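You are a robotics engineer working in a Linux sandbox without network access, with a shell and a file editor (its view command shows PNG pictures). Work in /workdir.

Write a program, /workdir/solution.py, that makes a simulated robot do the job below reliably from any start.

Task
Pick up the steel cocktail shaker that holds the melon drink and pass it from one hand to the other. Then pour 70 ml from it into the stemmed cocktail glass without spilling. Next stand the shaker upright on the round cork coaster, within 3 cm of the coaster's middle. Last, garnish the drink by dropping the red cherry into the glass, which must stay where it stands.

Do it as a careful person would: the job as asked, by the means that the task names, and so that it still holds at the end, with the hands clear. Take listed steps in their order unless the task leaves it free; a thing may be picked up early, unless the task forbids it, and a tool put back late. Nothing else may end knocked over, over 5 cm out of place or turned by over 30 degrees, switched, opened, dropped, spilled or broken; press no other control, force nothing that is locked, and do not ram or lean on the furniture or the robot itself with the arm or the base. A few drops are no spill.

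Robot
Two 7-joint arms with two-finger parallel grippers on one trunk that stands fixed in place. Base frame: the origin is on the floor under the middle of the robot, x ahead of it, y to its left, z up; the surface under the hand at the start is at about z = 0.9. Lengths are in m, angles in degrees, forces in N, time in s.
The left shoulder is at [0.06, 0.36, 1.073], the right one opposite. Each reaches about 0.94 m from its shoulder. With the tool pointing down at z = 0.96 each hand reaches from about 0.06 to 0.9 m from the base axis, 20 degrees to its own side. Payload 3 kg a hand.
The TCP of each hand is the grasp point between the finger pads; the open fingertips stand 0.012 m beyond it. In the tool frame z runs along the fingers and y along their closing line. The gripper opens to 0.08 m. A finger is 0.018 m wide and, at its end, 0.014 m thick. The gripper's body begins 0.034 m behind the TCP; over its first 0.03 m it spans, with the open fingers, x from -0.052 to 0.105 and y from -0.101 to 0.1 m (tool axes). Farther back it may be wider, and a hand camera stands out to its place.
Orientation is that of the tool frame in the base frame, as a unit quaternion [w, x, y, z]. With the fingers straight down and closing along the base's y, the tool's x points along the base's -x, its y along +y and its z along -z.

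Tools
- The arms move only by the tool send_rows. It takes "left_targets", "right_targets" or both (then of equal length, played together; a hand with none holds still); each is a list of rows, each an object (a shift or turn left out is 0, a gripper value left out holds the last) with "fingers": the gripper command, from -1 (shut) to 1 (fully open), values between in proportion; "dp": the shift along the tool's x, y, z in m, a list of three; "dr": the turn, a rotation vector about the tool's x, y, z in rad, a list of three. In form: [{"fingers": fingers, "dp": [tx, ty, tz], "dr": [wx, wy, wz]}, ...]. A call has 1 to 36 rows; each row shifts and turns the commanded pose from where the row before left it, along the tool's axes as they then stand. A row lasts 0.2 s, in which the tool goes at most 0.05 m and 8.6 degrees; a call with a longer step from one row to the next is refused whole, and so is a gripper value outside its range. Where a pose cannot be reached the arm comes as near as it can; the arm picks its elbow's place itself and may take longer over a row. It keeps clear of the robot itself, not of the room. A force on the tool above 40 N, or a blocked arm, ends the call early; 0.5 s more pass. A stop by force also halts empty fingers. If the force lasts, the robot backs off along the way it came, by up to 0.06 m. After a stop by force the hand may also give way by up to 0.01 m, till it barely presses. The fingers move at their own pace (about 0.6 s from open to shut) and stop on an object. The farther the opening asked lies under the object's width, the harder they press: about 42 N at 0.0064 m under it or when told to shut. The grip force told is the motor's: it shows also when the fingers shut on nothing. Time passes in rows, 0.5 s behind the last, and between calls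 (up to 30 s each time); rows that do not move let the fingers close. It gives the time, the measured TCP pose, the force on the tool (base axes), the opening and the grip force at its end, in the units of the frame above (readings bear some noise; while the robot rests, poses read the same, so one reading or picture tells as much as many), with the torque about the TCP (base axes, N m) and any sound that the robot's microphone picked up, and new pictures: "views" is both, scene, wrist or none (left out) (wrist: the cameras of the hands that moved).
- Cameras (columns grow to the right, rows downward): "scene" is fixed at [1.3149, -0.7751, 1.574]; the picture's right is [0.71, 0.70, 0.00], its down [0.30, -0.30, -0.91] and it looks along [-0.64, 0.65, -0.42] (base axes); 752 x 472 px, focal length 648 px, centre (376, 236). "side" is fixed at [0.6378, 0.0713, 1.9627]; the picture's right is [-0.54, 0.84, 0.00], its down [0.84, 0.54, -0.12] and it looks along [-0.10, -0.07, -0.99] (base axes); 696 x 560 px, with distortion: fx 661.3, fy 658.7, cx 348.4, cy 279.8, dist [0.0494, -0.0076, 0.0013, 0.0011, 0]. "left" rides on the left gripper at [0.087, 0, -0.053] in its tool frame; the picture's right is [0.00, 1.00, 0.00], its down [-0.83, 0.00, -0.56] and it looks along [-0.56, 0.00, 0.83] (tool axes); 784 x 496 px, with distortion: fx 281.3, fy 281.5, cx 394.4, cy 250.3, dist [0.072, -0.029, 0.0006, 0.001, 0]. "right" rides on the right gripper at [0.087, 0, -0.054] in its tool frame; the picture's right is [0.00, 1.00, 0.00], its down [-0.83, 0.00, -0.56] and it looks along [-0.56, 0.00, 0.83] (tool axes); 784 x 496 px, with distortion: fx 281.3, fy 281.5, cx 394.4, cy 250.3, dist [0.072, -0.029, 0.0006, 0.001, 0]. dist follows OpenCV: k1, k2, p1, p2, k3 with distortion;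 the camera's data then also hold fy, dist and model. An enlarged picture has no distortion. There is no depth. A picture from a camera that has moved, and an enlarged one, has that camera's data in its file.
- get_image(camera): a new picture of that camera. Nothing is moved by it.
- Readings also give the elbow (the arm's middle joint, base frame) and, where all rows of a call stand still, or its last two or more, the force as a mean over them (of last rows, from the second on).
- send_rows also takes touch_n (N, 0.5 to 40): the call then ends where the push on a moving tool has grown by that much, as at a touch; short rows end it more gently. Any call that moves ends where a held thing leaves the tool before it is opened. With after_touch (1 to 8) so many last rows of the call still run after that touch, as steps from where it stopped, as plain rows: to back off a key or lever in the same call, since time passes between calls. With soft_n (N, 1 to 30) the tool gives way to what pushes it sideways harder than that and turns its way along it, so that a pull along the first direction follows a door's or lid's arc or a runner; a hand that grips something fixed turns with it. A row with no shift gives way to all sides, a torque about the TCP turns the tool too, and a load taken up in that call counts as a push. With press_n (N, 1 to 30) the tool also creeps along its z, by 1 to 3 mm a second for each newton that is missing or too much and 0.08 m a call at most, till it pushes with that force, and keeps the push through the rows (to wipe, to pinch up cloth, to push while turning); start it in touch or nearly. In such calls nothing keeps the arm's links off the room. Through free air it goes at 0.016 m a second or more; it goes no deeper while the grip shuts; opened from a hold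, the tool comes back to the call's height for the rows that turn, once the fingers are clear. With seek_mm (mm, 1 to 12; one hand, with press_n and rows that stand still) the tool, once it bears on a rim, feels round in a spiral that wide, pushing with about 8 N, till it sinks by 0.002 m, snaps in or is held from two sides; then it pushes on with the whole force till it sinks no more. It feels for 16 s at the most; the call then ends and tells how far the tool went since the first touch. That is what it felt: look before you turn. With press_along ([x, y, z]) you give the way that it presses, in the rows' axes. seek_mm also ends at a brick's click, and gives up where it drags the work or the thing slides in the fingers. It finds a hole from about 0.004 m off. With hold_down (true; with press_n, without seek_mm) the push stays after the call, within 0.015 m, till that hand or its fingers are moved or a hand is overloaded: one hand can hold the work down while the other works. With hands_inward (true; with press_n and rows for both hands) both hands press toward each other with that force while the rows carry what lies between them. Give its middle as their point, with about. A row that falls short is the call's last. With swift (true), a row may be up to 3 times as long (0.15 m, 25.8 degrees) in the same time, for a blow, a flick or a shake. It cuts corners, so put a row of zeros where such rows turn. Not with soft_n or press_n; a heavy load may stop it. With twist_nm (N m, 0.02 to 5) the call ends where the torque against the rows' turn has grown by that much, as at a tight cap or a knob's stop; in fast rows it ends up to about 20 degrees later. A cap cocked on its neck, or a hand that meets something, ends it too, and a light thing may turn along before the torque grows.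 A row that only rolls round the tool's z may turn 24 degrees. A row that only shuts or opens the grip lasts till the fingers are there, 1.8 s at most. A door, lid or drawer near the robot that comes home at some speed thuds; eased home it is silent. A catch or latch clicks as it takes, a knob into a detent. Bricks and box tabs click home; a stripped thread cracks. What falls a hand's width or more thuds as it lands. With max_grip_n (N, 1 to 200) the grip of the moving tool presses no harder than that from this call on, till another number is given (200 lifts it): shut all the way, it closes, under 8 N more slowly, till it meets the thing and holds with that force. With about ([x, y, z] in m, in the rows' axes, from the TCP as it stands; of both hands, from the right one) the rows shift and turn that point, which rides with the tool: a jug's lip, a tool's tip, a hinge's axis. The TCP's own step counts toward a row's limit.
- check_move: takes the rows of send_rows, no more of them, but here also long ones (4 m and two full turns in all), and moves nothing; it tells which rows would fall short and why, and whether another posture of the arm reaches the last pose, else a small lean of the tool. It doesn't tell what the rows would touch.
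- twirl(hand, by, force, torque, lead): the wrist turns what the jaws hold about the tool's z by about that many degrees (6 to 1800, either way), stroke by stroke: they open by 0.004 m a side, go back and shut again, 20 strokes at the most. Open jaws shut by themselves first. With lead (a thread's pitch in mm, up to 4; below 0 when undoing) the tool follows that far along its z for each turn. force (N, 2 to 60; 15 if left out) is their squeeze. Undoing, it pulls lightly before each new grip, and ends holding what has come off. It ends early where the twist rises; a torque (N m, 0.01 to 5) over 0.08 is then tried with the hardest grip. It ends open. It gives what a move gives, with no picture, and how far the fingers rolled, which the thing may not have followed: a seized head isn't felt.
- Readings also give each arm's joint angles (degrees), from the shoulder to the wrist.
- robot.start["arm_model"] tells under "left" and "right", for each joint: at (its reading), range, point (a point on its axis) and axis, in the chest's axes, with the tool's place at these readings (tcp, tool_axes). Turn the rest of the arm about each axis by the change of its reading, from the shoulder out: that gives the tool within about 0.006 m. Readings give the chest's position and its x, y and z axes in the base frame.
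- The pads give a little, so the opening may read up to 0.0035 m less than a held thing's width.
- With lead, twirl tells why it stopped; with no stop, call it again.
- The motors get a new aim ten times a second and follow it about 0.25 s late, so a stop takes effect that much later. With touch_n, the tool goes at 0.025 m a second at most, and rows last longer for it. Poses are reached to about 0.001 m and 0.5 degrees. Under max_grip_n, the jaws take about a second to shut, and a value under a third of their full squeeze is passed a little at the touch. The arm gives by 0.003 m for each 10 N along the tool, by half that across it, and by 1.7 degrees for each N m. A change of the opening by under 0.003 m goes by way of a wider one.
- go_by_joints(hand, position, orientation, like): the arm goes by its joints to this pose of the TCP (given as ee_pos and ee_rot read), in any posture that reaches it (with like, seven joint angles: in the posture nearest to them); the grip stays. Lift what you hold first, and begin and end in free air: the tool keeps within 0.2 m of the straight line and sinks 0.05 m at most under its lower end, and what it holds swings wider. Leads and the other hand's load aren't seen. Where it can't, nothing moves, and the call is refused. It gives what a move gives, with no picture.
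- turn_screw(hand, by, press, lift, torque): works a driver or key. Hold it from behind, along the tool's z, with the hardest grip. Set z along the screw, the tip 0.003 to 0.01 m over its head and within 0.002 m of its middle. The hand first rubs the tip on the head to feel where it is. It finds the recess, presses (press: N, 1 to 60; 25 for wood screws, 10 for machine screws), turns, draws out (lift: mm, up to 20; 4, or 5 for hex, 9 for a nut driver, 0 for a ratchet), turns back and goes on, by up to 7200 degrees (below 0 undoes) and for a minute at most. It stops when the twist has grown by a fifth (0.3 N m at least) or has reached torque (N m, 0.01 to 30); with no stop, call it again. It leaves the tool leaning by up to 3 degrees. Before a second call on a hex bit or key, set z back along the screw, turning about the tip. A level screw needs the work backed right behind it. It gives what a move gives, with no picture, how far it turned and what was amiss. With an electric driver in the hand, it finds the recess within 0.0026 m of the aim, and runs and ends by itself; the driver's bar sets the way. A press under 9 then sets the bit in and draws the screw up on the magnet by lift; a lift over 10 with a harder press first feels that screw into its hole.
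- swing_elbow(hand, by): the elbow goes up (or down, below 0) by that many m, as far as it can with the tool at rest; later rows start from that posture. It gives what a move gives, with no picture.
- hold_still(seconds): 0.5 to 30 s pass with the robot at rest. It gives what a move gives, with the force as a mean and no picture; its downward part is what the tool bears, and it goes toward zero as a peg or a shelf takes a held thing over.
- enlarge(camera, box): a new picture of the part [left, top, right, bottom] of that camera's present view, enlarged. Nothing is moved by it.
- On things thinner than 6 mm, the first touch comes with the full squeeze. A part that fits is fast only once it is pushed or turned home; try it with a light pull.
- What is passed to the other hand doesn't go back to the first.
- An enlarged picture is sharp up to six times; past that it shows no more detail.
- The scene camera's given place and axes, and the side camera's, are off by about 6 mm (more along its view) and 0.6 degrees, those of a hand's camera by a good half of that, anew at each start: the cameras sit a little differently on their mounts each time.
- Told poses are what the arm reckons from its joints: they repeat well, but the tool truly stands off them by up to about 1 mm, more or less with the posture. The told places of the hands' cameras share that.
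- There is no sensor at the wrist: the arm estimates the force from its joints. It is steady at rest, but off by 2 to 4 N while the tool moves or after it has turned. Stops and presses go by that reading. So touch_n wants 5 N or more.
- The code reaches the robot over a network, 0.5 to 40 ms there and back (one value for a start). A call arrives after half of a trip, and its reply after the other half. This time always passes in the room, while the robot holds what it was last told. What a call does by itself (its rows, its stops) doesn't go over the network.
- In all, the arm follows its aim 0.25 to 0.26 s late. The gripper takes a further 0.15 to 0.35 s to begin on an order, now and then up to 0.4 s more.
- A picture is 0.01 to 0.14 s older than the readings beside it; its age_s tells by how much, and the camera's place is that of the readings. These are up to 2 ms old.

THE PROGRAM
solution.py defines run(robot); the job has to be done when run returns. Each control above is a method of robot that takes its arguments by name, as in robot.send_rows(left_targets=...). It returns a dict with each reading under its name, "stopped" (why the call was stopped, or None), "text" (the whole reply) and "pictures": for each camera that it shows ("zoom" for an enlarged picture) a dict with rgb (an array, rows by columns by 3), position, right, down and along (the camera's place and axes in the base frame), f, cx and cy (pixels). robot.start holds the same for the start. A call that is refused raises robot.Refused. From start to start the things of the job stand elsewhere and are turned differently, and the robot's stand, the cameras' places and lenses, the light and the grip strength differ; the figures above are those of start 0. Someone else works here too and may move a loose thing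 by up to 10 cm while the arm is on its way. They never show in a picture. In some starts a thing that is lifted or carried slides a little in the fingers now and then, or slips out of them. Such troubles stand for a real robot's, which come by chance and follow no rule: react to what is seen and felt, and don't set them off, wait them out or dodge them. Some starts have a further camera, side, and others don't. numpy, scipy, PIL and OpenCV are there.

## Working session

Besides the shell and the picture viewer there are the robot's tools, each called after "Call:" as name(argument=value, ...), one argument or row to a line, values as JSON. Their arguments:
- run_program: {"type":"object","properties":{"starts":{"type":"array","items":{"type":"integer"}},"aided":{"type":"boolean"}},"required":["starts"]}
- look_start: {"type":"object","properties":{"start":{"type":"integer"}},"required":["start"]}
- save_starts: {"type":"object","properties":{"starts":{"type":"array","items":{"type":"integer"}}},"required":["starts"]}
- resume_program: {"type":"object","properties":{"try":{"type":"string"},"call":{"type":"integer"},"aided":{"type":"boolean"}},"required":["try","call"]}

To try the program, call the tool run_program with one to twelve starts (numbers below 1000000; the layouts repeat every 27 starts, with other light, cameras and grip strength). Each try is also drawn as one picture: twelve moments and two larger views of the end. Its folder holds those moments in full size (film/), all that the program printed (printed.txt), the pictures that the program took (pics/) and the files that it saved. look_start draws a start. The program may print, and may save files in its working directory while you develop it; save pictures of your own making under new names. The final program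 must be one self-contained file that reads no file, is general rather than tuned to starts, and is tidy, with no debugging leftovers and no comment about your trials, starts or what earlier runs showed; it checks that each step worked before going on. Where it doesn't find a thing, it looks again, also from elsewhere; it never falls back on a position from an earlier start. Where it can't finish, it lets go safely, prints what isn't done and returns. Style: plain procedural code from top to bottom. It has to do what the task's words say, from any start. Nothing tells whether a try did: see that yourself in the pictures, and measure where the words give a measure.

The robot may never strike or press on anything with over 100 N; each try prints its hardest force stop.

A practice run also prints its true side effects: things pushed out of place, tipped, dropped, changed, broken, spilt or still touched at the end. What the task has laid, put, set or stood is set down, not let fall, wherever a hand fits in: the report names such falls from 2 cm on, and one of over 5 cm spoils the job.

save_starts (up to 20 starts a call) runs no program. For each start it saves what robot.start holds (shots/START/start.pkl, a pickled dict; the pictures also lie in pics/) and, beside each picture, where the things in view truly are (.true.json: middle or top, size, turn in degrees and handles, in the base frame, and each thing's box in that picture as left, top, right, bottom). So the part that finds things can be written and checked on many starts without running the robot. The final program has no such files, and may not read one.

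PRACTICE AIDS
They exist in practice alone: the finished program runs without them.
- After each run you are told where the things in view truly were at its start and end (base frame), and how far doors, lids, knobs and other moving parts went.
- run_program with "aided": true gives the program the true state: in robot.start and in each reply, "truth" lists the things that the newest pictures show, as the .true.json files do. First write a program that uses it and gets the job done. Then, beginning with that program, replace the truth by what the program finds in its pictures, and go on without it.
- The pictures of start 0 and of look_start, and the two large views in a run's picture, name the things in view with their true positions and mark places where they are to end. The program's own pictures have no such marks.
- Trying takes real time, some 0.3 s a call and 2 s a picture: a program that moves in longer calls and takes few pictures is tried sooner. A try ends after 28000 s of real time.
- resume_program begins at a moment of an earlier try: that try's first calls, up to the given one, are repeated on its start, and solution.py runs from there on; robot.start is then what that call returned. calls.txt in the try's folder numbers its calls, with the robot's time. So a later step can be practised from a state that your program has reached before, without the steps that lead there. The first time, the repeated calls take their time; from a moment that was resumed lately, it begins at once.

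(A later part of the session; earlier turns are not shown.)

Call:
run_program(
  starts=[132,131,122,129,124,112],
  aided=true,
)

```text
start 132: the program ran to its end; ended at 236 s after 164 calls; force stops 0; side effects: none; picture: runs/018_start132/film.png
truly, at the start (base frame, m): right cocktail shaker middle [0.777, 0.336, 0.979], turned -90.0 degrees; cocktail glass middle [0.84, -0.083, 0.97], turned -61.0 degrees; coaster middle [0.644, -0.033, 0.903], turned -32.0 degrees; cocktail cherry middle [0.807, 0.158, 0.91], turned -65.0 degrees; right cocktail shaker strainer middle [0.792, 0.299, 1.105], turned to 102.0 degrees (shut 0.0, open 104.0); right cocktail shaker lid middle [0.798, 0.38, 1.099], turned to 102.1 degrees (shut 0.0, open 104.0)
truly, at the end (base frame, m): right cocktail shaker middle [0.641, -0.036, 0.985], turned 140.0 degrees; cocktail glass middle [0.84, -0.083, 0.97], turned -61.0 degrees; coaster middle [0.645, -0.032, 0.903], turned -32.0 degrees; cocktail cherry middle [0.832, -0.084, 1.003], turned -6.0 degrees; right cocktail shaker lid middle [0.661, -0.078, 1.105], turned to 98.9 degrees (shut 0.0, open 104.0); right cocktail shaker strainer middle [0.602, -0.024, 1.111], turned to 102.7 degrees (shut 0.0, open 104.0); lime wedge middle [0.76, -0.322, 0.909], turned -90.0 degrees
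truly, parts that move: right cocktail shaker strainer turns from 0 (shut) to 104 (open) degrees: 102 at the start, 102 to 102.7 on the way, 102.7 at the end; right cocktail shaker lid turns from 0 (shut) to 104 (open) degrees: 102.1 at the start, 98.6 to 102.8 on the way, 98.9 at the end; second lane button slides from 0 (shut) to 3 (open) mm: -0 at the start, -0 to -0 on the way, -0 at the end; third lane button slides from 0 (shut) to 3 (open) mm: -0 at the start, -0 to -0 on the way, -0 at the end; fourth lane button slides from 0 (shut) to 3 (open) mm: -0 at the start, -0 to -0 on the way, -0 at the end; fifth lane button slides from 0 (shut) to 3 (open) mm: -0 at the start, -0 to -0 on the way, -0 at the end
[ 0.622 -0.058  0.984] [ 17  15   5 131 145  54  18] F [0.5, 0.0, -2.7] w 0.0418 32.3 STOP stopped in row 12 (right hand): the force on the tool changed by as much as was asked; the commanded pose now lies on the row's line, as far along as the tool got 
   #140 203s send r1 [ 0.622 -0.058  0.983] [ 17  15   5 130 145  54  18] F [-0.3, -0.5, -0.6] w 0.07 0.0  
   #141 204s send r5 [ 0.574 -0.116  0.991] [ 14   5   3 143 140  58  19] F [-0.2, -1.4, -1.8] w 0.07 0.0  
  RING left (array([ 0.6467, -0.0287,  0.906 ]), 0.4843646287918091)
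  RING right (array([ 0.6427, -0.0327,  0.906 ]), 0.4279158413410187)
   #144 207s send l8 [0.711 0.351 1.192] [-12  39 -10  64  75 122  68] F [0.4, 1.9, 2.7] w 0.08 0.1  
   #145 209s send r8 [ 0.509 -0.312  1.152] [  0 -30 -11 156 100  59  51] F [-0.9, -0.3, -0.3] w 0.07 0.1  
   #146 213s send l1 [0.711 0.352 1.191] [-12  39 -10  64  75 122  68] F [-0.5, 2.9, 2.9] w 0.05 0.1  
   #147 216s send l11 [0.805 0.176 1.116] [ 14  58 -21  24  36 100  89] F [0.5, 2.1, 4.7] w 0.05 0.1  
  PLAN left the cherry: 1.00 az -100 pitch 72
  SPOT #148 cherry ['left'] shift 0.0037 [0.8062 0.1577 0.91  ] 0.0 ERR [-0.8 -0.3]
   #149 218s send l7 [0.81  0.172 0.965] [ 20  52 -18  58  33  75  78] F [0.2, 0.7, 3.8] w 0.05 0.1  
  SPOT #150 cherry ['left'] shift 0.0014 [0.8062 0.159  0.91  ] 0.0 ERR [-0.8  1. ]
   #151 220s send l7 [0.806 0.159 0.917] [ 21  53 -17  62  34  70  78] F [0.3, 1.8, 3.8] w 0.05 0.1  
   #152 222s send l1 [0.805 0.159 0.917] [ 21  53 -17  62  34  70  78] F [0.6, 2.1, 3.7] w 0.0184 13.7  
   #153 224s send l4 [0.809 0.174 0.964] [ 20  51 -18  59  33  75  79] F [1.2, 0.9, 2.8] w 0.0182 13.7  
   #154 226s send l8 [0.807 0.174 1.115] [ 13  58 -16  25  32  99  89] F [1.2, 0.6, 2.9] w 0.0182 13.2  
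   #155 229s send l10 [ 0.829 -0.036  1.133] [16 46  8 59 65 49 91] F [0.3, 2.4, 5.0] w 0.0182 13.4  
  PLAN left the glass: 0.72 az -75 pitch 24
  SPOT #156 glass ['left'] shift 0.0027 [ 0.8392 -0.0827  1.04  ] 0.0 ERR [-0.8  0.3]
   #157 231s send l6 [ 0.839 -0.083  1.082] [20 58  8 46 63 48 94] F [0.0, 3.0, 5.1] w 0.0182 12.8  
   #158 232s send l1 [ 0.839 -0.083  1.082] [20 58  8 46 63 48 94] F [-0.2, 2.9, 4.5] w 0.0402 0.0  
   #159 234s send l4 [ 0.828 -0.038  1.132] [16 46  8 59 64 50 91] F [0.5, 2.4, 3.8] w 0.0402 0.1  
   #160 236s send l9 [0.804 0.169 1.323] [-1 30  5 59 62 74 99] F [0.2, 1.7, 4.5] w 0.0402 0.1  
  SPOT #164 cherry ['scene', 'right', 'left', 'side'] shift None [0.8062 0.159  0.91  ] 0.0 ERR [-25.8 243. ]

start 131: the program ran to its end; ended at 249 s after 169 calls; force stops 0; side effects: none; picture: runs/018_start131/film.png
truly, at the start (base frame, m): right cocktail shaker middle [0.759, -0.001, 0.979], turned -90.0 degrees; cocktail glass middle [0.748, -0.143, 0.97], turned 145.0 degrees; coaster middle [0.74, -0.351, 0.903], turned -40.0 degrees; cocktail cherry middle [0.651, -0.046, 0.91], turned -163.0 degrees; right cocktail shaker lid middle [0.78, 0.043, 1.099], turned to 102.1 degrees (shut 0.0, open 104.0); right cocktail shaker strainer middle [0.774, -0.038, 1.105], turned to 102.0 degrees (shut 0.0, open 104.0)
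truly, at the end (base frame, m): right cocktail shaker middle [0.734, -0.354, 0.985], turned 120.0 degrees; cocktail glass middle [0.75, -0.144, 0.97], turned 144.0 degrees; coaster middle [0.741, -0.351, 0.903], turned -40.0 degrees; right cocktail shaker lid middle [0.738, -0.403, 1.105], turned to 100.8 degrees (shut 0.0, open 104.0); lane drive switch middle [0.612, -0.7, 0.915], turned to 90.0 degrees (shut 0.0, open 90.0); right cocktail shaker strainer middle [0.701, -0.329, 1.111], turned to 104.0 degrees (shut 0.0, open 104.0); lime wedge middle [0.71, -0.467, 0.909], turned -90.0 degrees; bar spoon middle [0.552, -0.9, 0.904], turned -90.0 degrees
truly, parts that move: right cocktail shaker lid turns from 0 (shut) to 104 (open) degrees: 102.1 at the start, 100.5 to 104 on the way, 100.8 at the end; right cocktail shaker strainer turns from 0 (shut) to 104 (open) degrees: 102 at the start, 102 to 104 on the way, 104 at the end; fourth lane button slides from 0 (shut) to 3 (open) mm: -0 at the start, -0 to -0 on the way, -0 at the end; third lane button slides from 0 (shut) to 3 (open) mm: -0 at the start, -0 to -0 on the way, -0 at the end; fifth lane button slides from 0 (shut) to 3 (open) mm: -0 at the start, -0 to -0 on the way, -0 at the end; lane drive switch turns from 0 (shut) to 90 (open) degrees: 90 at the start, 90 to 90 on the way, 90 at the end; sixth lane button slides from 0 (shut) to 3 (open) mm: -0 at the start, -0 to -0 on the way, -0 at the end
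he tool changed by as much as was asked; the commanded pose now lies on the row's line, as far along as the tool got 
   #145 214s send r1 [ 0.709 -0.37   0.984] [ -4  20  -7 128 136  68  24] F [-0.1, 0.6, -1.6] w 0.0698 0.0  
   #146 216s send r5 [ 0.644 -0.407  0.984] [ -8  13 -10 139 130  73  23] F [-0.7, 1.3, 0.0] w 0.0698 0.1  
  RING left (array([ 0.739, -0.35 ,  0.906]), 0.3440478444099426)
  RING right (array([ 0.74 , -0.352,  0.906]), 0.43262147903442383)
   #149 218s send l6 [ 0.479 -0.151  1.114] [  68    6  -12  127 -146   52  -23] F [6.7, -2.8, 1.0] w 0.08 0.1  
   #150 220s send r7 [ 0.556 -0.577  1.133] [-20  -6 -22 138 101  76  46] F [0.0, 0.0, -0.5] w 0.0698 0.0  
   #151 221s send l1 [ 0.479 -0.152  1.115] [  68    6  -12  127 -146   52  -23] F [6.3, -3.3, 2.5] w 0.0499 0.1  
   #152 227s send l25 [ 0.652 -0.046  1.115] [ 39  32  -7  66   4  82 -27] F [4.9, -0.7, -1.1] w 0.0499 0.0  
  PLAN left the cherry: 1.00 az 120 pitch 90
  SPOT #153 cherry ['left'] shift 0.0021 [ 0.6512 -0.0442  0.91  ] 0.0 ERR [0.2 1.8]
   #154 229s send l7 [ 0.652 -0.044  0.964] [ 39  36  -6  82   4  62 -28] F [2.6, 0.1, -0.5] w 0.0499 0.1  
  SPOT #155 cherry ['left'] shift 0.0015 [ 0.652  -0.0454  0.91  ] 0.0 ERR [1.  0.6]
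   #156 231s send l7 [ 0.652 -0.045  0.914] [ 38  40  -5  84   4  57 -28] F [3.2, -1.0, -1.7] w 0.0499 0.1  
   #157 234s send l1 [ 0.652 -0.045  0.915] [ 39  39  -5  84   4  56 -27] F [4.8, -0.5, -3.9] w 0.0191 13.7  
   #158 235s send l4 [ 0.653 -0.045  0.965] [ 38  36  -5  82   4  62 -28] F [3.0, 0.1, -2.8] w 0.0191 12.6  
   #159 237s send l8 [ 0.652 -0.045  1.114] [ 39  32  -7  67   4  82 -27] F [4.5, -0.8, -1.4] w 0.0191 13.0  
   #160 242s send l20 [ 0.721 -0.145  1.143] [  40   41    3   58  -29   57 -128] F [6.3, -4.0, -2.7] w 0.0191 13.9  
  PLAN left the glass: 1.00 az 0 pitch 55
  SPOT #161 glass ['left'] shift 0.0015 [ 0.7514 -0.1439  1.04  ] 0.0 ERR [1.4 0.1]
   #162 244s send l7 [ 0.752 -0.144  1.07 ] [  38   49    2   55  -30   52 -127] F [6.4, -0.8, -0.7] w 0.0183 13.1  
   #163 245s send l1 [ 0.752 -0.144  1.069] [  38   49    2   55  -30   52 -127] F [7.1, -2.3, -2.6] w 0.0406 0.0  
   #164 246s send l4 [ 0.723 -0.144  1.14 ] [  39   41    3   58  -30   57 -128] F [8.3, -2.2, -0.2] w 0.0406 0.0  
   #165 248s send l8 [ 0.666 -0.024  1.371] [  33   19    6   59  -24   74 -141] F [7.0, -2.6, -2.0] w 0.0406 0.1  
  SPOT #169 cherry ['scene', 'right', 'left', 'side'] shift None [ 0.652  -0.0454  0.91  ] 0.0 ERR [-108.   100.6]

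start 122: the program ran to its end; ended at 234 s after 159 calls; force stops 0; side effects: none; picture: runs/018_start122/film.png
truly, at the start (base frame, m): right cocktail shaker middle [0.669, 0.567, 0.979], turned -90.0 degrees; cocktail glass middle [0.778, 0.171, 0.97], turned 2.0 degrees; coaster middle [0.606, -0.111, 0.903], turned -147.0 degrees; cocktail cherry middle [0.698, 0.208, 0.91], turned -128.0 degrees; right cocktail shaker strainer middle [0.684, 0.53, 1.105], turned to 102.0 degrees (shut 0.0, open 104.0); right cocktail shaker lid middle [0.69, 0.611, 1.099], turned to 102.1 degrees (shut 0.0, open 104.0)
truly, at the end (base frame, m): right cocktail shaker middle [0.601, -0.115, 0.985], turned 140.0 degrees; cocktail glass middle [0.778, 0.171, 0.97], turned 2.0 degrees; coaster middle [0.607, -0.111, 0.903], turned -147.0 degrees; third lane button middle [0.92, 0.239, 0.9], slid to -0.0 (shut 0.0, open 0.003); right cocktail shaker lid middle [0.621, -0.158, 1.105], turned to 99.7 degrees (shut 0.0, open 104.0); right cocktail shaker strainer middle [0.562, -0.103, 1.111], turned to 102.6 degrees (shut 0.0, open 104.0); second lane button middle [0.942, 0.534, 0.9], slid to -0.0 (shut 0.0, open 0.003); lime wedge middle [0.71, -0.18, 0.909], turned -90.0 degrees
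truly, parts that move: right cocktail shaker strainer turns from 0 (shut) to 104 (open) degrees: 102 at the start, 102 to 102.6 on the way, 102.6 at the end; right cocktail shaker lid turns from 0 (shut) to 104 (open) degrees: 102.1 at the start, 99.4 to 102.7 on the way, 99.7 at the end; second lane button slides from 0 (shut) to 3 (open) mm: -0 at the start, -0 to -0 on the way, -0 at the end; third lane button slides from 0 (shut) to 3 (open) mm: -0 at the start, -0 to -0 on the way, -0 at the end; first lane button slides from 0 (shut) to 3 (open) mm: -0 at the start, -0 to -0 on the way, -0 at the end; fourth lane button slides from 0 (shut) to 3 (open) mm: -0 at the start, -0 to -0 on the way, -0 at the end; fifth lane button slides from 0 (shut) to 3 (open) mm: -0 at the start, -0 to -0 on the way, -0 at the end
.138  0.983] [ 17   7  -4 144 138  63  20] F [1.2, 0.1, -3.5] w 0.0419 40.1 STOP stopped in row 10 (right hand): the force on the tool changed by as much as was asked; the commanded pose now lies on the row's line, as far along as the tool got 
   #135 193s send r1 [ 0.581 -0.138  0.984] [ 17   7  -4 144 138  62  20] F [1.7, -0.4, 0.4] w 0.0699 0.0  
   #136 195s send r6 [ 0.533 -0.195  0.99 ] [ 13  -2  -7 154 130  66  21] F [1.5, 1.0, -0.4] w 0.0699 0.0  
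  RING left (array([ 0.606, -0.106,  0.906]), 0.4576827883720398)
  RING right (array([ 0.6047, -0.1107,  0.906 ]), 0.42037156224250793)
   #139 198s send l8 [0.53  0.294 1.115] [-12  -4  -7 142  90  96  42] F [-1.8, -1.8, -2.7] w 0.0799 0.1  
   #140 200s send r8 [ 0.468 -0.393  1.148] [ -6 -33 -23 158  84  68  53] F [0.7, 0.9, -0.1] w 0.0699 0.2  
   #141 207s send l1 [0.529 0.294 1.115] [-12  -4  -7 142  90  96  42] F [-1.1, -1.4, -2.0] w 0.05 0.1  
   #142 214s send l23 [0.682 0.203 1.115] [  8   5   7 112  -8  44  20] F [-1.0, -0.5, 0.2] w 0.05 0.1  
  PLAN left the cherry: 0.33 az -180 pitch 70
  SPOT #143 cherry ['left'] shift 0.0035 [0.6993 0.2076 0.91  ] 0.0 ERR [ 1.3 -0.4]
   #144 216s send l7 [0.683 0.208 0.964] [  9  16   5 121 -14  24  25] F [-1.3, -0.8, -0.2] w 0.05 0.2  
  SPOT #145 cherry ['left'] shift 0.0017 [0.6981 0.2089 0.91  ] 0.0 ERR [0.1 0.9]
   #146 218s send l7 [0.698 0.209 0.918] [ 10  23   3 118 -16  21  27] F [-0.2, 0.3, 0.4] w 0.05 0.0  
   #147 221s send l1 [0.698 0.209 0.918] [ 10  23   3 118 -16  21  27] F [-0.1, 0.2, 0.6] w 0.0185 12.2  
   #148 223s send l4 [0.681 0.209 0.965] [  9  16   5 121 -14  24  25] F [-1.0, -0.1, 0.3] w 0.0185 12.7  
   #149 225s send l8 [0.68  0.209 1.114] [  8   5   7 112  -8  44  20] F [0.3, -0.3, -0.4] w 0.0185 12.1  
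   #150 228s send l14 [0.78  0.184 1.138] [ 8 42  3 47 13 92 85] F [-1.6, -1.5, -0.2] w 0.0185 12.5  
  PLAN left the glass: 1.00 az -105 pitch 75
  SPOT #151 glass ['left'] shift 0.0022 [0.7778 0.1702 1.04  ] 0.0 ERR [-0.2 -0.8]
   #152 231s send l7 [0.777 0.169 1.059] [ 9 39  3 64 14 78 84] F [-1.3, -1.7, 1.9] w 0.0185 12.2  
   #153 232s send l1 [0.778 0.169 1.059] [ 9 39  3 64 14 78 84] F [-1.2, -1.4, 1.2] w 0.0405 0.1  
   #154 233s send l4 [0.78  0.182 1.138] [ 8 42  2 47 13 92 86] F [-1.4, -1.3, 0.5] w 0.0405 0.0  
   #155 234s send l4 [0.78  0.302 1.137] [ 0 38  1 53 14 92 76] F [-2.1, -1.0, 0.7] w 0.0405 0.0  
  SPOT #159 cherry ['scene', 'right', 'left', 'side'] shift None [0.6981 0.2089 0.91  ] 0.0 ERR [-75.9  48.9]

start 129: the program ran to its end; ended at 240 s after 170 calls; force stops 0; side effects: none; picture: runs/018_start129/film.png
truly, at the start (base frame, m): right cocktail shaker middle [0.694, 0.393, 0.979], turned -90.0 degrees; cocktail glass middle [0.797, 0.081, 0.97], turned 111.0 degrees; coaster middle [0.68, -0.069, 0.903], turned -3.0 degrees; cocktail cherry middle [0.606, 0.105, 0.91], turned 56.0 degrees; right cocktail shaker strainer middle [0.709, 0.356, 1.105], turned to 102.0 degrees (shut 0.0, open 104.0); right cocktail shaker lid middle [0.715, 0.437, 1.099], turned to 102.1 degrees (shut 0.0, open 104.0)
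truly, at the end (base frame, m): right cocktail shaker middle [0.673, -0.075, 0.985], turned 140.0 degrees; cocktail glass middle [0.797, 0.081, 0.97], turned 111.0 degrees; coaster middle [0.681, -0.068, 0.903], turned -3.0 degrees; cocktail cherry middle [0.8, 0.081, 1.002], turned 91.0 degrees; right cocktail shaker lid middle [0.694, -0.118, 1.105], turned to 100.0 degrees (shut 0.0, open 104.0); right cocktail shaker strainer middle [0.634, -0.063, 1.111], turned to 102.9 degrees (shut 0.0, open 104.0); lime wedge middle [0.753, -0.3, 0.909], turned -90.0 degrees; third lane button middle [0.92, 0.289, 0.9], slid to -0.0 (shut 0.0, open 0.003); fourth lane button middle [0.926, -0.004, 0.9], slid to -0.0 (shut 0.0, open 0.003)
truly, parts that move: right cocktail shaker strainer turns from 0 (shut) to 104 (open) degrees: 102 at the start, 102 to 102.9 on the way, 102.9 at the end; right cocktail shaker lid turns from 0 (shut) to 104 (open) degrees: 102.1 at the start, 99.7 to 104 on the way, 100 at the end; third lane button slides from 0 (shut) to 3 (open) mm: -0 at the start, -0 to -0 on the way, -0 at the end; second lane button slides from 0 (shut) to 3 (open) mm: -0 at the start, -0 to -0 on the way, -0 at the end; fourth lane button slides from 0 (shut) to 3 (open) mm: -0 at the start, -0 to -0 on the way, -0 at the end; fifth lane button slides from 0 (shut) to 3 (open) mm: -0 at the start, -0 to -0 on the way, -0 at the end
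05s send r17 [ 0.656 -0.097  0.985] [ 13  18   3 128 140  61  20] F [0.0, -0.2, -3.6] w 0.042 26.3 STOP stopped in row 9 (right hand): the force on the tool changed by as much as was asked; the commanded pose now lies on the row's line, as far along as the tool got 
   #146 207s send r1 [ 0.656 -0.097  0.986] [ 13  18   3 128 139  60  20] F [0.0, 0.1, -0.6] w 0.0699 0.1  
   #147 208s send r5 [ 0.608 -0.154  0.988] [  9  10   1 140 135  66  20] F [1.1, 1.0, -0.4] w 0.0699 0.1  
  RING left (array([ 0.68 , -0.063,  0.906]), 0.5085486173629761)
  RING right (array([ 0.6807, -0.0687,  0.906 ]), 0.4035167098045349)
   #150 211s send l8 [0.599 0.341 1.115] [ -8   8 -14 127  90 100  45] F [1.0, 2.9, 0.1] w 0.08 0.0  
   #151 214s send r8 [ 0.543 -0.352  1.14 ] [ -6 -19 -13 150 100  70  46] F [0.1, 1.3, -0.7] w 0.0699 0.1  
   #152 215s send l1 [0.599 0.342 1.115] [ -8   8 -14 127  90 100  45] F [0.9, 5.5, 0.6] w 0.05 0.0  
   #153 220s send l17 [0.606 0.104 1.114] [ 18   8   8 102  -1  70  86] F [2.0, 1.8, 1.5] w 0.05 0.0  
  PLAN left the cherry: 1.00 az -120 pitch 90
  SPOT #154 cherry ['left'] shift 0.0011 [0.605  0.1036 0.91  ] 0.0 ERR [-1.  -1.4]
   #155 223s send l6 [0.604 0.102 0.966] [ 19  16   7 114  -3  50  87] F [2.4, 3.7, 2.4] w 0.05 0.1  
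  SPOT #156 cherry ['left'] shift 0.0007 [0.6048 0.1042 0.91  ] 0.0 ERR [-1.2 -0.8]
   #157 225s send l7 [0.605 0.104 0.914] [ 19  21   7 115  -3  44  87] F [1.6, 2.7, 2.1] w 0.05 0.0  
   #158 227s send l1 [0.605 0.104 0.914] [ 19  21   7 115  -3  44  87] F [1.3, 2.8, 1.8] w 0.0193 15.0  
   #159 228s send l4 [0.605 0.104 0.965] [ 19  16   7 114  -3  50  87] F [2.8, 3.3, 1.3] w 0.0193 14.8  
   #160 230s send l8 [0.604 0.104 1.113] [ 18   8   7 102  -1  70  86] F [1.3, 2.6, 0.4] w 0.0191 14.2  
   #161 233s send l9 [0.795 0.112 1.141] [ 7 41  7 54 30 79 97] F [1.2, 1.7, 2.1] w 0.0191 14.9  
  PLAN left the glass: 1.00 az -90 pitch 55
  SPOT #162 glass ['left'] shift 0.0028 [0.7963 0.0807 1.04  ] 0.0 ERR [-0.7 -0.3]
   #163 235s send l7 [0.797 0.081 1.07 ] [ 9 42  8 62 31 69 94] F [2.0, 4.7, 2.7] w 0.0191 14.9  
   #164 236s send l1 [0.797 0.081 1.07 ] [ 9 42  8 62 31 69 94] F [1.9, 4.3, 2.3] w 0.0401 0.0  
   #165 238s send l4 [0.796 0.11  1.14 ] [ 7 41  7 54 30 78 97] F [1.8, 3.5, 1.5] w 0.0401 0.1  
   #166 240s send l5 [0.796 0.229 1.221] [ -2  50   8  27  30 100  99] F [2.8, 3.4, 2.0] w 0.0401 0.0  
  SPOT #170 cherry ['scene', 'right', 'left', 'side'] shift None [0.6048 0.1042 0.91  ] 0.0 ERR [-195.2   23.2]

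start 124: the program ran to its end; ended at 230 s after 159 calls; force stops 0; side effects: none; picture: runs/018_start124/film.png
truly, at the start (base frame, m): right cocktail shaker middle [0.54, 0.286, 0.979], turned -90.0 degrees; cocktail glass middle [0.715, 0.078, 0.97], turned -153.0 degrees; coaster middle [0.703, -0.159, 0.903], turned -56.0 degrees; cocktail cherry middle [0.511, 0.183, 0.91], turned -115.0 degrees; right cocktail shaker strainer middle [0.555, 0.249, 1.105], turned to 102.0 degrees (shut 0.0, open 104.0); right cocktail shaker lid middle [0.561, 0.33, 1.099], turned to 102.1 degrees (shut 0.0, open 104.0)
truly, at the end (base frame, m): right cocktail shaker middle [0.69, -0.158, 0.985], turned 130.0 degrees; cocktail glass middle [0.715, 0.078, 0.97], turned -153.0 degrees; coaster middle [0.703, -0.159, 0.903], turned -56.0 degrees; right cocktail shaker lid middle [0.701, -0.204, 1.105], turned to 99.3 degrees (shut 0.0, open 104.0); right cocktail shaker strainer middle [0.653, -0.139, 1.111], turned to 103.1 degrees (shut 0.0, open 104.0); lime wedge middle [0.66, -0.289, 0.909], turned -90.0 degrees
truly, parts that move: right cocktail shaker strainer turns from 0 (shut) to 104 (open) degrees: 102 at the start, 102 to 103.1 on the way, 103.1 at the end; right cocktail shaker lid turns from 0 (shut) to 104 (open) degrees: 102.1 at the start, 99 to 102.8 on the way, 99.3 at the end; third lane button slides from 0 (shut) to 3 (open) mm: -0 at the start, -0 to -0 on the way, -0 at the end; fourth lane button slides from 0 (shut) to 3 (open) mm: -0 at the start, -0 to -0 on the way, -0 at the end; fifth lane button slides from 0 (shut) to 3 (open) mm: -0 at the start, -0 to -0 on the way, -0 at the end
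] F [1.1, 1.0, -0.9] w 0.07 0.1  
   #134 190s send r6 [ 0.609 -0.225  0.988] [ 11   6  -6 144 139  61  20] F [1.7, 1.4, -2.3] w 0.07 0.1  
  RING left (array([ 0.7  , -0.154,  0.906]), 0.20027220249176025)
  RING right (array([ 0.704, -0.16 ,  0.906]), 0.36372458934783936)
   #137 192s send l7 [0.383 0.142 1.323] [  20  -49    1  138 -141  -15  -39] F [5.2, -0.9, -3.5] w 0.08 0.1  
   #138 194s send r8 [ 0.533 -0.408  1.147] [ -3 -25 -19 152  99  59  49] F [-0.1, 1.8, -3.1] w 0.07 0.1  
   #139 202s send l1 [0.383 0.142 1.324] [  20  -49    1  138 -141  -15  -39] F [2.5, -2.9, -2.5] w 0.05 0.1  
   #140 204s send l1 [0.383 0.142 1.33 ] [  19  -48    2  137 -141  -16  -39] F [3.4, -1.7, -3.0] w 0.05 0.1  
   #141 208s go_b l0 [0.512 0.182 1.33 ] [  19   -9    2   91    0   99 -179] F [2.0, -4.5, -2.0] w 0.05 0.2  
   #142 211s send l9 [0.513 0.183 1.115] [  19  -12    2  126    1   66 -179] F [2.7, -2.9, -0.5] w 0.05 0.0  
  PLAN left the cherry: 1.00 az -20 pitch 90
  SPOT #143 cherry ['left'] shift 0.0031 [0.5112 0.185  0.91  ] 0.0 ERR [0.2 2. ]
   #144 213s send l7 [0.512 0.186 0.964] [  19   -2    2  138    0   44 -179] F [4.0, -3.1, 0.9] w 0.05 0.2  
  SPOT #145 cherry ['left'] shift 0.0011 [0.5109 0.184  0.91  ] 0.0 ERR [-0.1  1. ]
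   #146 215s send l7 [0.51  0.184 0.914] [  19    4    2  140    0   36 -178] F [3.8, -2.1, -0.6] w 0.05 0.1  
   #147 217s send l1 [0.51  0.184 0.914] [  19    4    2  140    0   36 -178] F [3.9, -2.3, -0.9] w 0.0192 12.2  
   #148 218s send l4 [0.511 0.184 0.965] [  19   -2    2  138    0   44 -179] F [2.2, -3.4, -1.3] w 0.019 14.2  
   #149 220s send l8 [0.511 0.185 1.114] [  19  -13    2  126    1   67 -179] F [4.6, -3.8, -1.8] w 0.019 13.9  
   #150 223s send l9 [0.7   0.082 1.139] [  20   16    4   91   -4   57 -170] F [3.4, -2.0, -0.3] w 0.019 14.2  
  PLAN left the glass: 1.00 az -15 pitch 75
  SPOT #151 glass ['left'] shift 0.0043 [0.716 0.079 1.04 ] 0.0 ERR [1. 1.]
   #152 225s send l7 [0.716 0.079 1.059] [  20   22    4   94   -5   49 -168] F [3.0, -2.1, -2.4] w 0.019 14.2  
   #153 226s send l1 [0.716 0.079 1.059] [  20   22    4   94   -5   49 -168] F [3.0, -3.7, -2.2] w 0.04 0.0  
   #154 228s send l4 [0.703 0.082 1.136] [  20   17    5   90   -5   58 -169] F [2.1, -2.4, -1.8] w 0.04 0.1  
   #155 230s send l8 [0.677 0.209 1.383] [  11   15    3   56   -1   94 -181] F [2.5, -2.5, -0.1] w 0.04 0.2  
  SPOT #159 cherry ['scene', 'right', 'left', 'side'] shift None [0.5109 0.184  0.91  ] 0.0 ERR [-210.1  109. ]

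start 112: the program ran to its end; ended at 245 s after 161 calls; force stops 0; side effects: none; picture: runs/018_start112/film.png
truly, at the start (base frame, m): right cocktail shaker middle [0.712, 0.21, 0.979], turned -90.0 degrees; cocktail glass middle [0.841, 0.056, 0.97], turned 24.0 degrees; coaster middle [0.684, -0.051, 0.903], turned 98.0 degrees; cocktail cherry middle [0.728, 0.086, 0.91], turned 60.0 degrees; right cocktail shaker lid middle [0.733, 0.254, 1.099], turned to 102.1 degrees (shut 0.0, open 104.0); right cocktail shaker strainer middle [0.727, 0.173, 1.105], turned to 102.0 degrees (shut 0.0, open 104.0)
truly, at the end (base frame, m): right cocktail shaker middle [0.676, -0.059, 0.985], turned 160.0 degrees; cocktail glass middle [0.841, 0.056, 0.97], turned 24.0 degrees; coaster middle [0.684, -0.051, 0.903], turned 98.0 degrees; cocktail cherry middle [0.85, 0.063, 1.003], turned -104.0 degrees; right cocktail shaker lid middle [0.71, -0.093, 1.105], turned to 100.8 degrees (shut 0.0, open 104.0); lime wedge middle [0.76, -0.26, 0.909], turned -90.0 degrees; right cocktail shaker strainer middle [0.635, -0.061, 1.111], turned to 103.2 degrees (shut 0.0, open 104.0); lane drive switch middle [0.663, -0.7, 0.915], turned to 90.0 degrees (shut 0.0, open 90.0)
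truly, parts that move: right cocktail shaker lid turns from 0 (shut) to 104 (open) degrees: 102.1 at the start, 100.5 to 104 on the way, 100.8 at the end; right cocktail shaker strainer turns from 0 (shut) to 104 (open) degrees: 102 at the start, 102 to 103.2 on the way, 103.2 at the end; third lane button slides from 0 (shut) to 3 (open) mm: -0 at the start, -0 to -0 on the way, -0 at the end; fourth lane button slides from 0 (shut) to 3 (open) mm: -0 at the start, -0 to -0 on the way, -0 at the end; fifth lane button slides from 0 (shut) to 3 (open) mm: -0 at the start, -0 to -0 on the way, -0 at the end; lane drive switch turns from 0 (shut) to 90 (open) degrees: 90 at the start, 90 to 90 on the way, 90 at the end
STOP stopped in row 11 (right hand): the force on the tool changed by as much as was asked; the commanded pose now lies on the row's line, as far along as the tool got 
   #137 204s send r1 [ 0.666 -0.087  0.984] [ 16  24  -5 119 114  68  35] F [0.2, -0.3, -1.2] w 0.0699 0.0  
   #138 206s send r5 [ 0.64  -0.157  0.991] [ 11  18  -8 126 108  74  35] F [0.8, 1.0, -2.0] w 0.0699 0.0  
  RING left (array([ 0.682, -0.05 ,  0.906]), 0.37500399351119995)
  RING right (array([ 0.684, -0.053,  0.906]), 0.40528228878974915)
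   #141 208s send l7 [0.416 0.135 1.19 ] [  26  -46    4  157 -128   16  -46] F [-0.8, 1.7, 1.1] w 0.08 0.1  
   #142 211s send r8 [ 0.607 -0.371  1.15 ] [ -3   2 -20 125  84  90  53] F [0.1, -0.7, -3.2] w 0.0699 0.0  
   #143 216s send l1 [0.416 0.136 1.191] [  26  -46    4  157 -128   16  -46] F [-1.5, 1.2, 1.3] w 0.0499 0.0  
   #144 222s send l24 [0.716 0.098 1.115] [ 19  19   0  92  16  55 -48] F [0.9, 2.4, -1.5] w 0.0499 0.1  
  PLAN left the cherry: 0.89 az 120 pitch 70
  SPOT #145 cherry ['left'] shift 0.0031 [0.7282 0.0828 0.91  ] 0.0 ERR [ 0.2 -3.2]
   #146 224s send l7 [0.72  0.097 0.964] [ 18  28   2 101  20  38 -54] F [0.4, 1.5, -1.3] w 0.0499 0.0  
  SPOT #147 cherry ['left'] shift 0.0016 [0.7295 0.0818 0.91  ] 0.0 ERR [ 1.5 -4.2]
   #148 226s send l7 [0.73  0.082 0.917] [ 20  34   1  98  22  34 -56] F [1.8, 1.0, -2.3] w 0.0499 0.1  
   #149 228s send l1 [0.73  0.082 0.917] [ 20  34   1  97  21  35 -55] F [1.9, 0.9, -2.3] w 0.02 11.7  
   #150 230s send l4 [0.721 0.097 0.965] [ 20  28   0 100  20  38 -54] F [1.1, 1.5, -1.2] w 0.02 11.9  
   #151 232s send l8 [0.721 0.097 1.114] [ 19  20   0  91  16  55 -49] F [1.4, 1.0, -1.5] w 0.0197 14.5  
   #152 237s send l23 [0.812 0.063 1.141] [  13   30   11   79  -16   37 -164] F [-0.5, 2.8, 0.0] w 0.0197 14.6  
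  PLAN left the glass: 1.00 az -15 pitch 55
  SPOT #153 glass ['left'] shift 0.0013 [0.8411 0.0551 1.04  ] 0.0 ERR [ 0.1 -0.9]
   #154 240s send l7 [0.841 0.054 1.07 ] [  14   40   11   74  -18   34 -163] F [-1.5, 1.1, -0.6] w 0.0194 13.2  
   #155 241s send l1 [0.841 0.054 1.07 ] [  14   40   11   74  -18   33 -163] F [-0.8, 1.3, -0.7] w 0.0403 0.1  
   #156 242s send l4 [0.813 0.062 1.141] [  12   31   13   78  -16   38 -164] F [0.3, 2.3, -0.7] w 0.0403 0.0  
   #157 244s send l8 [0.759 0.198 1.372] [   0   15   16   68   -4   63 -180] F [-1.8, 1.7, -0.7] w 0.0403 0.2  
  SPOT #161 cherry ['scene', 'right', 'left', 'side'] shift None [0.7295 0.0818 0.91  ] 0.0 ERR [-120.5   18.8]
```

```bash
cd /workdir; cat > sm.sh <<'E'
for d in runs/$1*; do echo "== $d"; grep -hE "SETBACK|text:|Not done|holds|could not|Traceback|Error|go_b" $d/printed.txt | cut -c1-220; grep -h "STOP" $d/printed.txt | grep -v "as much as was asked" | cut -c1-260; grep -h "PLAN" $d/printed.txt | awk -F': ' '{split($2,a," "); if (a[1]<0.6) print}'; grep -h METER $d/printed.txt | awk '{printf "%s/%s ",$4,$6} END {print ""}'; grep -h "SPOT" $d/printed.txt | grep -E "shift (0.0[2-9]|0.1|None)" | grep -v "cherry \['scene" | cut -c1-150; done
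E
bash sm.sh 018
```

```text
== runs/018_start112
The glass holds 68 ml.
0.2/0.0 54.8/0.0 57.3/0.0 59.9/0.0 62.2/0.0 65.0/0.0 67.2/0.0 69.8/0.0 72.2/1.1 74.9/10.9 76.9/26.8 78.3/46.6 78.5/53.7 78.5/49.1 78.5/49.0 79.3/61.3 79.3/56.1 79.3/56.1 79.6/67.4 79.6/62.5 79.6/62.5 79.6/70.2 79.6/65.0 79.6/65.0 79.7/71.7 79.7/66.7 79.7/66.7 80.0/73.7 80.0/68.6 80.0/68.7 0.1/68.4 0.1/68.5 0.1/68.4 
== runs/018_start122
The glass holds 70 ml.
  PLAN left the cherry: 0.33 az -180 pitch 70
0.2/0.0 54.6/0.0 57.6/0.0 59.9/0.0 62.3/0.0 64.8/0.0 67.3/0.0 69.8/0.0 72.3/0.0 74.8/2.2 77.2/25.3 78.1/40.9 78.9/49.5 79.4/57.4 79.4/52.0 79.4/52.0 80.1/64.1 80.1/58.7 80.1/58.8 80.3/66.5 80.3/61.6 80.3/61.6 80.6/70.8 80.5/65.6 80.5/65.6 80.6/73.8 80.6/68.4 80.6/68.4 80.7/75.5 80.7/70.0 80.7/70.0 0.4/70.0 0.4/69.9 0.4/69.9 
  SPOT #0 glass ['scene', 'right', 'left', 'side'] shift None None None ERR None
  SPOT #4 glass ['scene', 'right', 'left', 'side'] shift None None None ERR None
  SPOT #9 glass ['left'] shift None [0.7762 0.1713 1.04  ] 0.0 ERR [-1.8  0.3]
== runs/018_start124
The glass holds 70 ml.
   #141 208s go_b l0 [0.512 0.182 1.33 ] [  19   -9    2   91    0   99 -179] F [2.0, -4.5, -2.0] w 0.05 0.2  
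0.2/0.0 55.2/0.0 57.7/0.0 60.0/0.0 62.8/0.0 65.0/0.0 67.6/0.0 70.1/0.0 72.3/0.0 75.0/3.5 77.3/28.6 78.4/41.8 78.8/51.5 78.8/46.9 78.8/46.8 79.8/59.6 79.8/54.3 79.8/54.3 80.2/64.7 80.2/59.6 80.2/59.6 80.4/68.6 80.4/63.4 80.4/63.4 80.3/69.2 80.3/64.3 80.3/64.3 80.7/73.5 80.7/68.3 80.7/68.2 80.8/76.3 80.8/70.7 80.8/70.7 0.1/70.5 0.2/70.5 0.2/70.5 
== runs/018_start129
The glass holds 71 ml.
0.3/0.0 52.5/0.0 54.9/0.0 57.4/0.0 60.0/0.0 62.3/0.0 64.7/0.0 67.4/0.0 70.0/0.0 72.4/0.0 74.8/13.5 76.9/25.0 78.4/42.1 79.1/51.0 79.1/46.0 79.1/46.0 79.7/62.9 79.7/57.4 79.7/57.5 80.1/65.4 80.1/60.3 80.1/60.3 79.9/69.1 79.9/64.1 79.9/64.1 80.1/64.1 80.1/64.1 80.1/64.1 80.4/72.9 80.4/67.6 80.4/67.6 80.8/73.8 80.8/68.4 80.8/68.4 80.8/76.0 80.8/70.5 80.8/70.5 0.2/70.8 0.2/70.8 0.2/70.8 
== runs/018_start131
   #14 36s go_b l0 [ 0.641 -0.018  1.33 ] [ 51   4  -8 100 -96  56 -75] F [5.1, -1.8, 0.1] w 0.08 0.0  
The glass holds 69 ml.
  PLAN left the shaker: 0.21 az -39 pitch 3
  PLAN left the shaker: 0.06 az 13 pitch 3
0.3/0.0 52.3/0.0 54.7/0.0 57.5/0.0 59.8/0.0 62.5/0.0 64.9/0.0 67.3/0.0 70.0/0.0 72.2/0.0 74.8/6.2 77.5/26.2 78.3/42.5 78.8/52.3 78.9/47.6 78.9/47.7 79.9/60.9 79.9/55.7 79.9/55.7 80.0/64.5 80.0/59.2 80.0/59.2 80.4/69.3 80.4/64.4 80.4/64.4 80.2/71.6 80.2/66.4 80.2/66.5 80.4/73.8 80.4/68.6 80.4/68.7 0.2/68.8 0.2/68.6 0.2/68.7 
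== runs/018_start132
The glass holds 69 ml.
0.2/0.0 54.9/0.0 57.4/0.0 60.2/0.0 62.2/0.0 64.9/0.0 67.7/0.0 70.0/0.0 72.6/0.0 75.1/5.6 77.4/28.2 78.1/41.8 79.3/51.3 79.3/46.8 79.3/46.8 79.9/59.7 79.9/54.8 79.9/54.8 80.3/65.3 80.3/60.6 80.3/60.6 80.2/67.4 80.2/62.9 80.2/62.9 80.7/69.1 80.7/64.4 80.7/64.4 81.0/72.0 81.0/67.0 81.0/67.0 80.7/73.0 80.7/67.9 80.7/68.0 81.0/73.8 81.0/68.7 81.0/68.7 0.4/68.8 0.3/68.8 0.3/68.6 
  SPOT #3 glass ['left'] shift None [ 0.837  -0.0817  1.04  ] 0.0 ERR [-3.   1.3]
```

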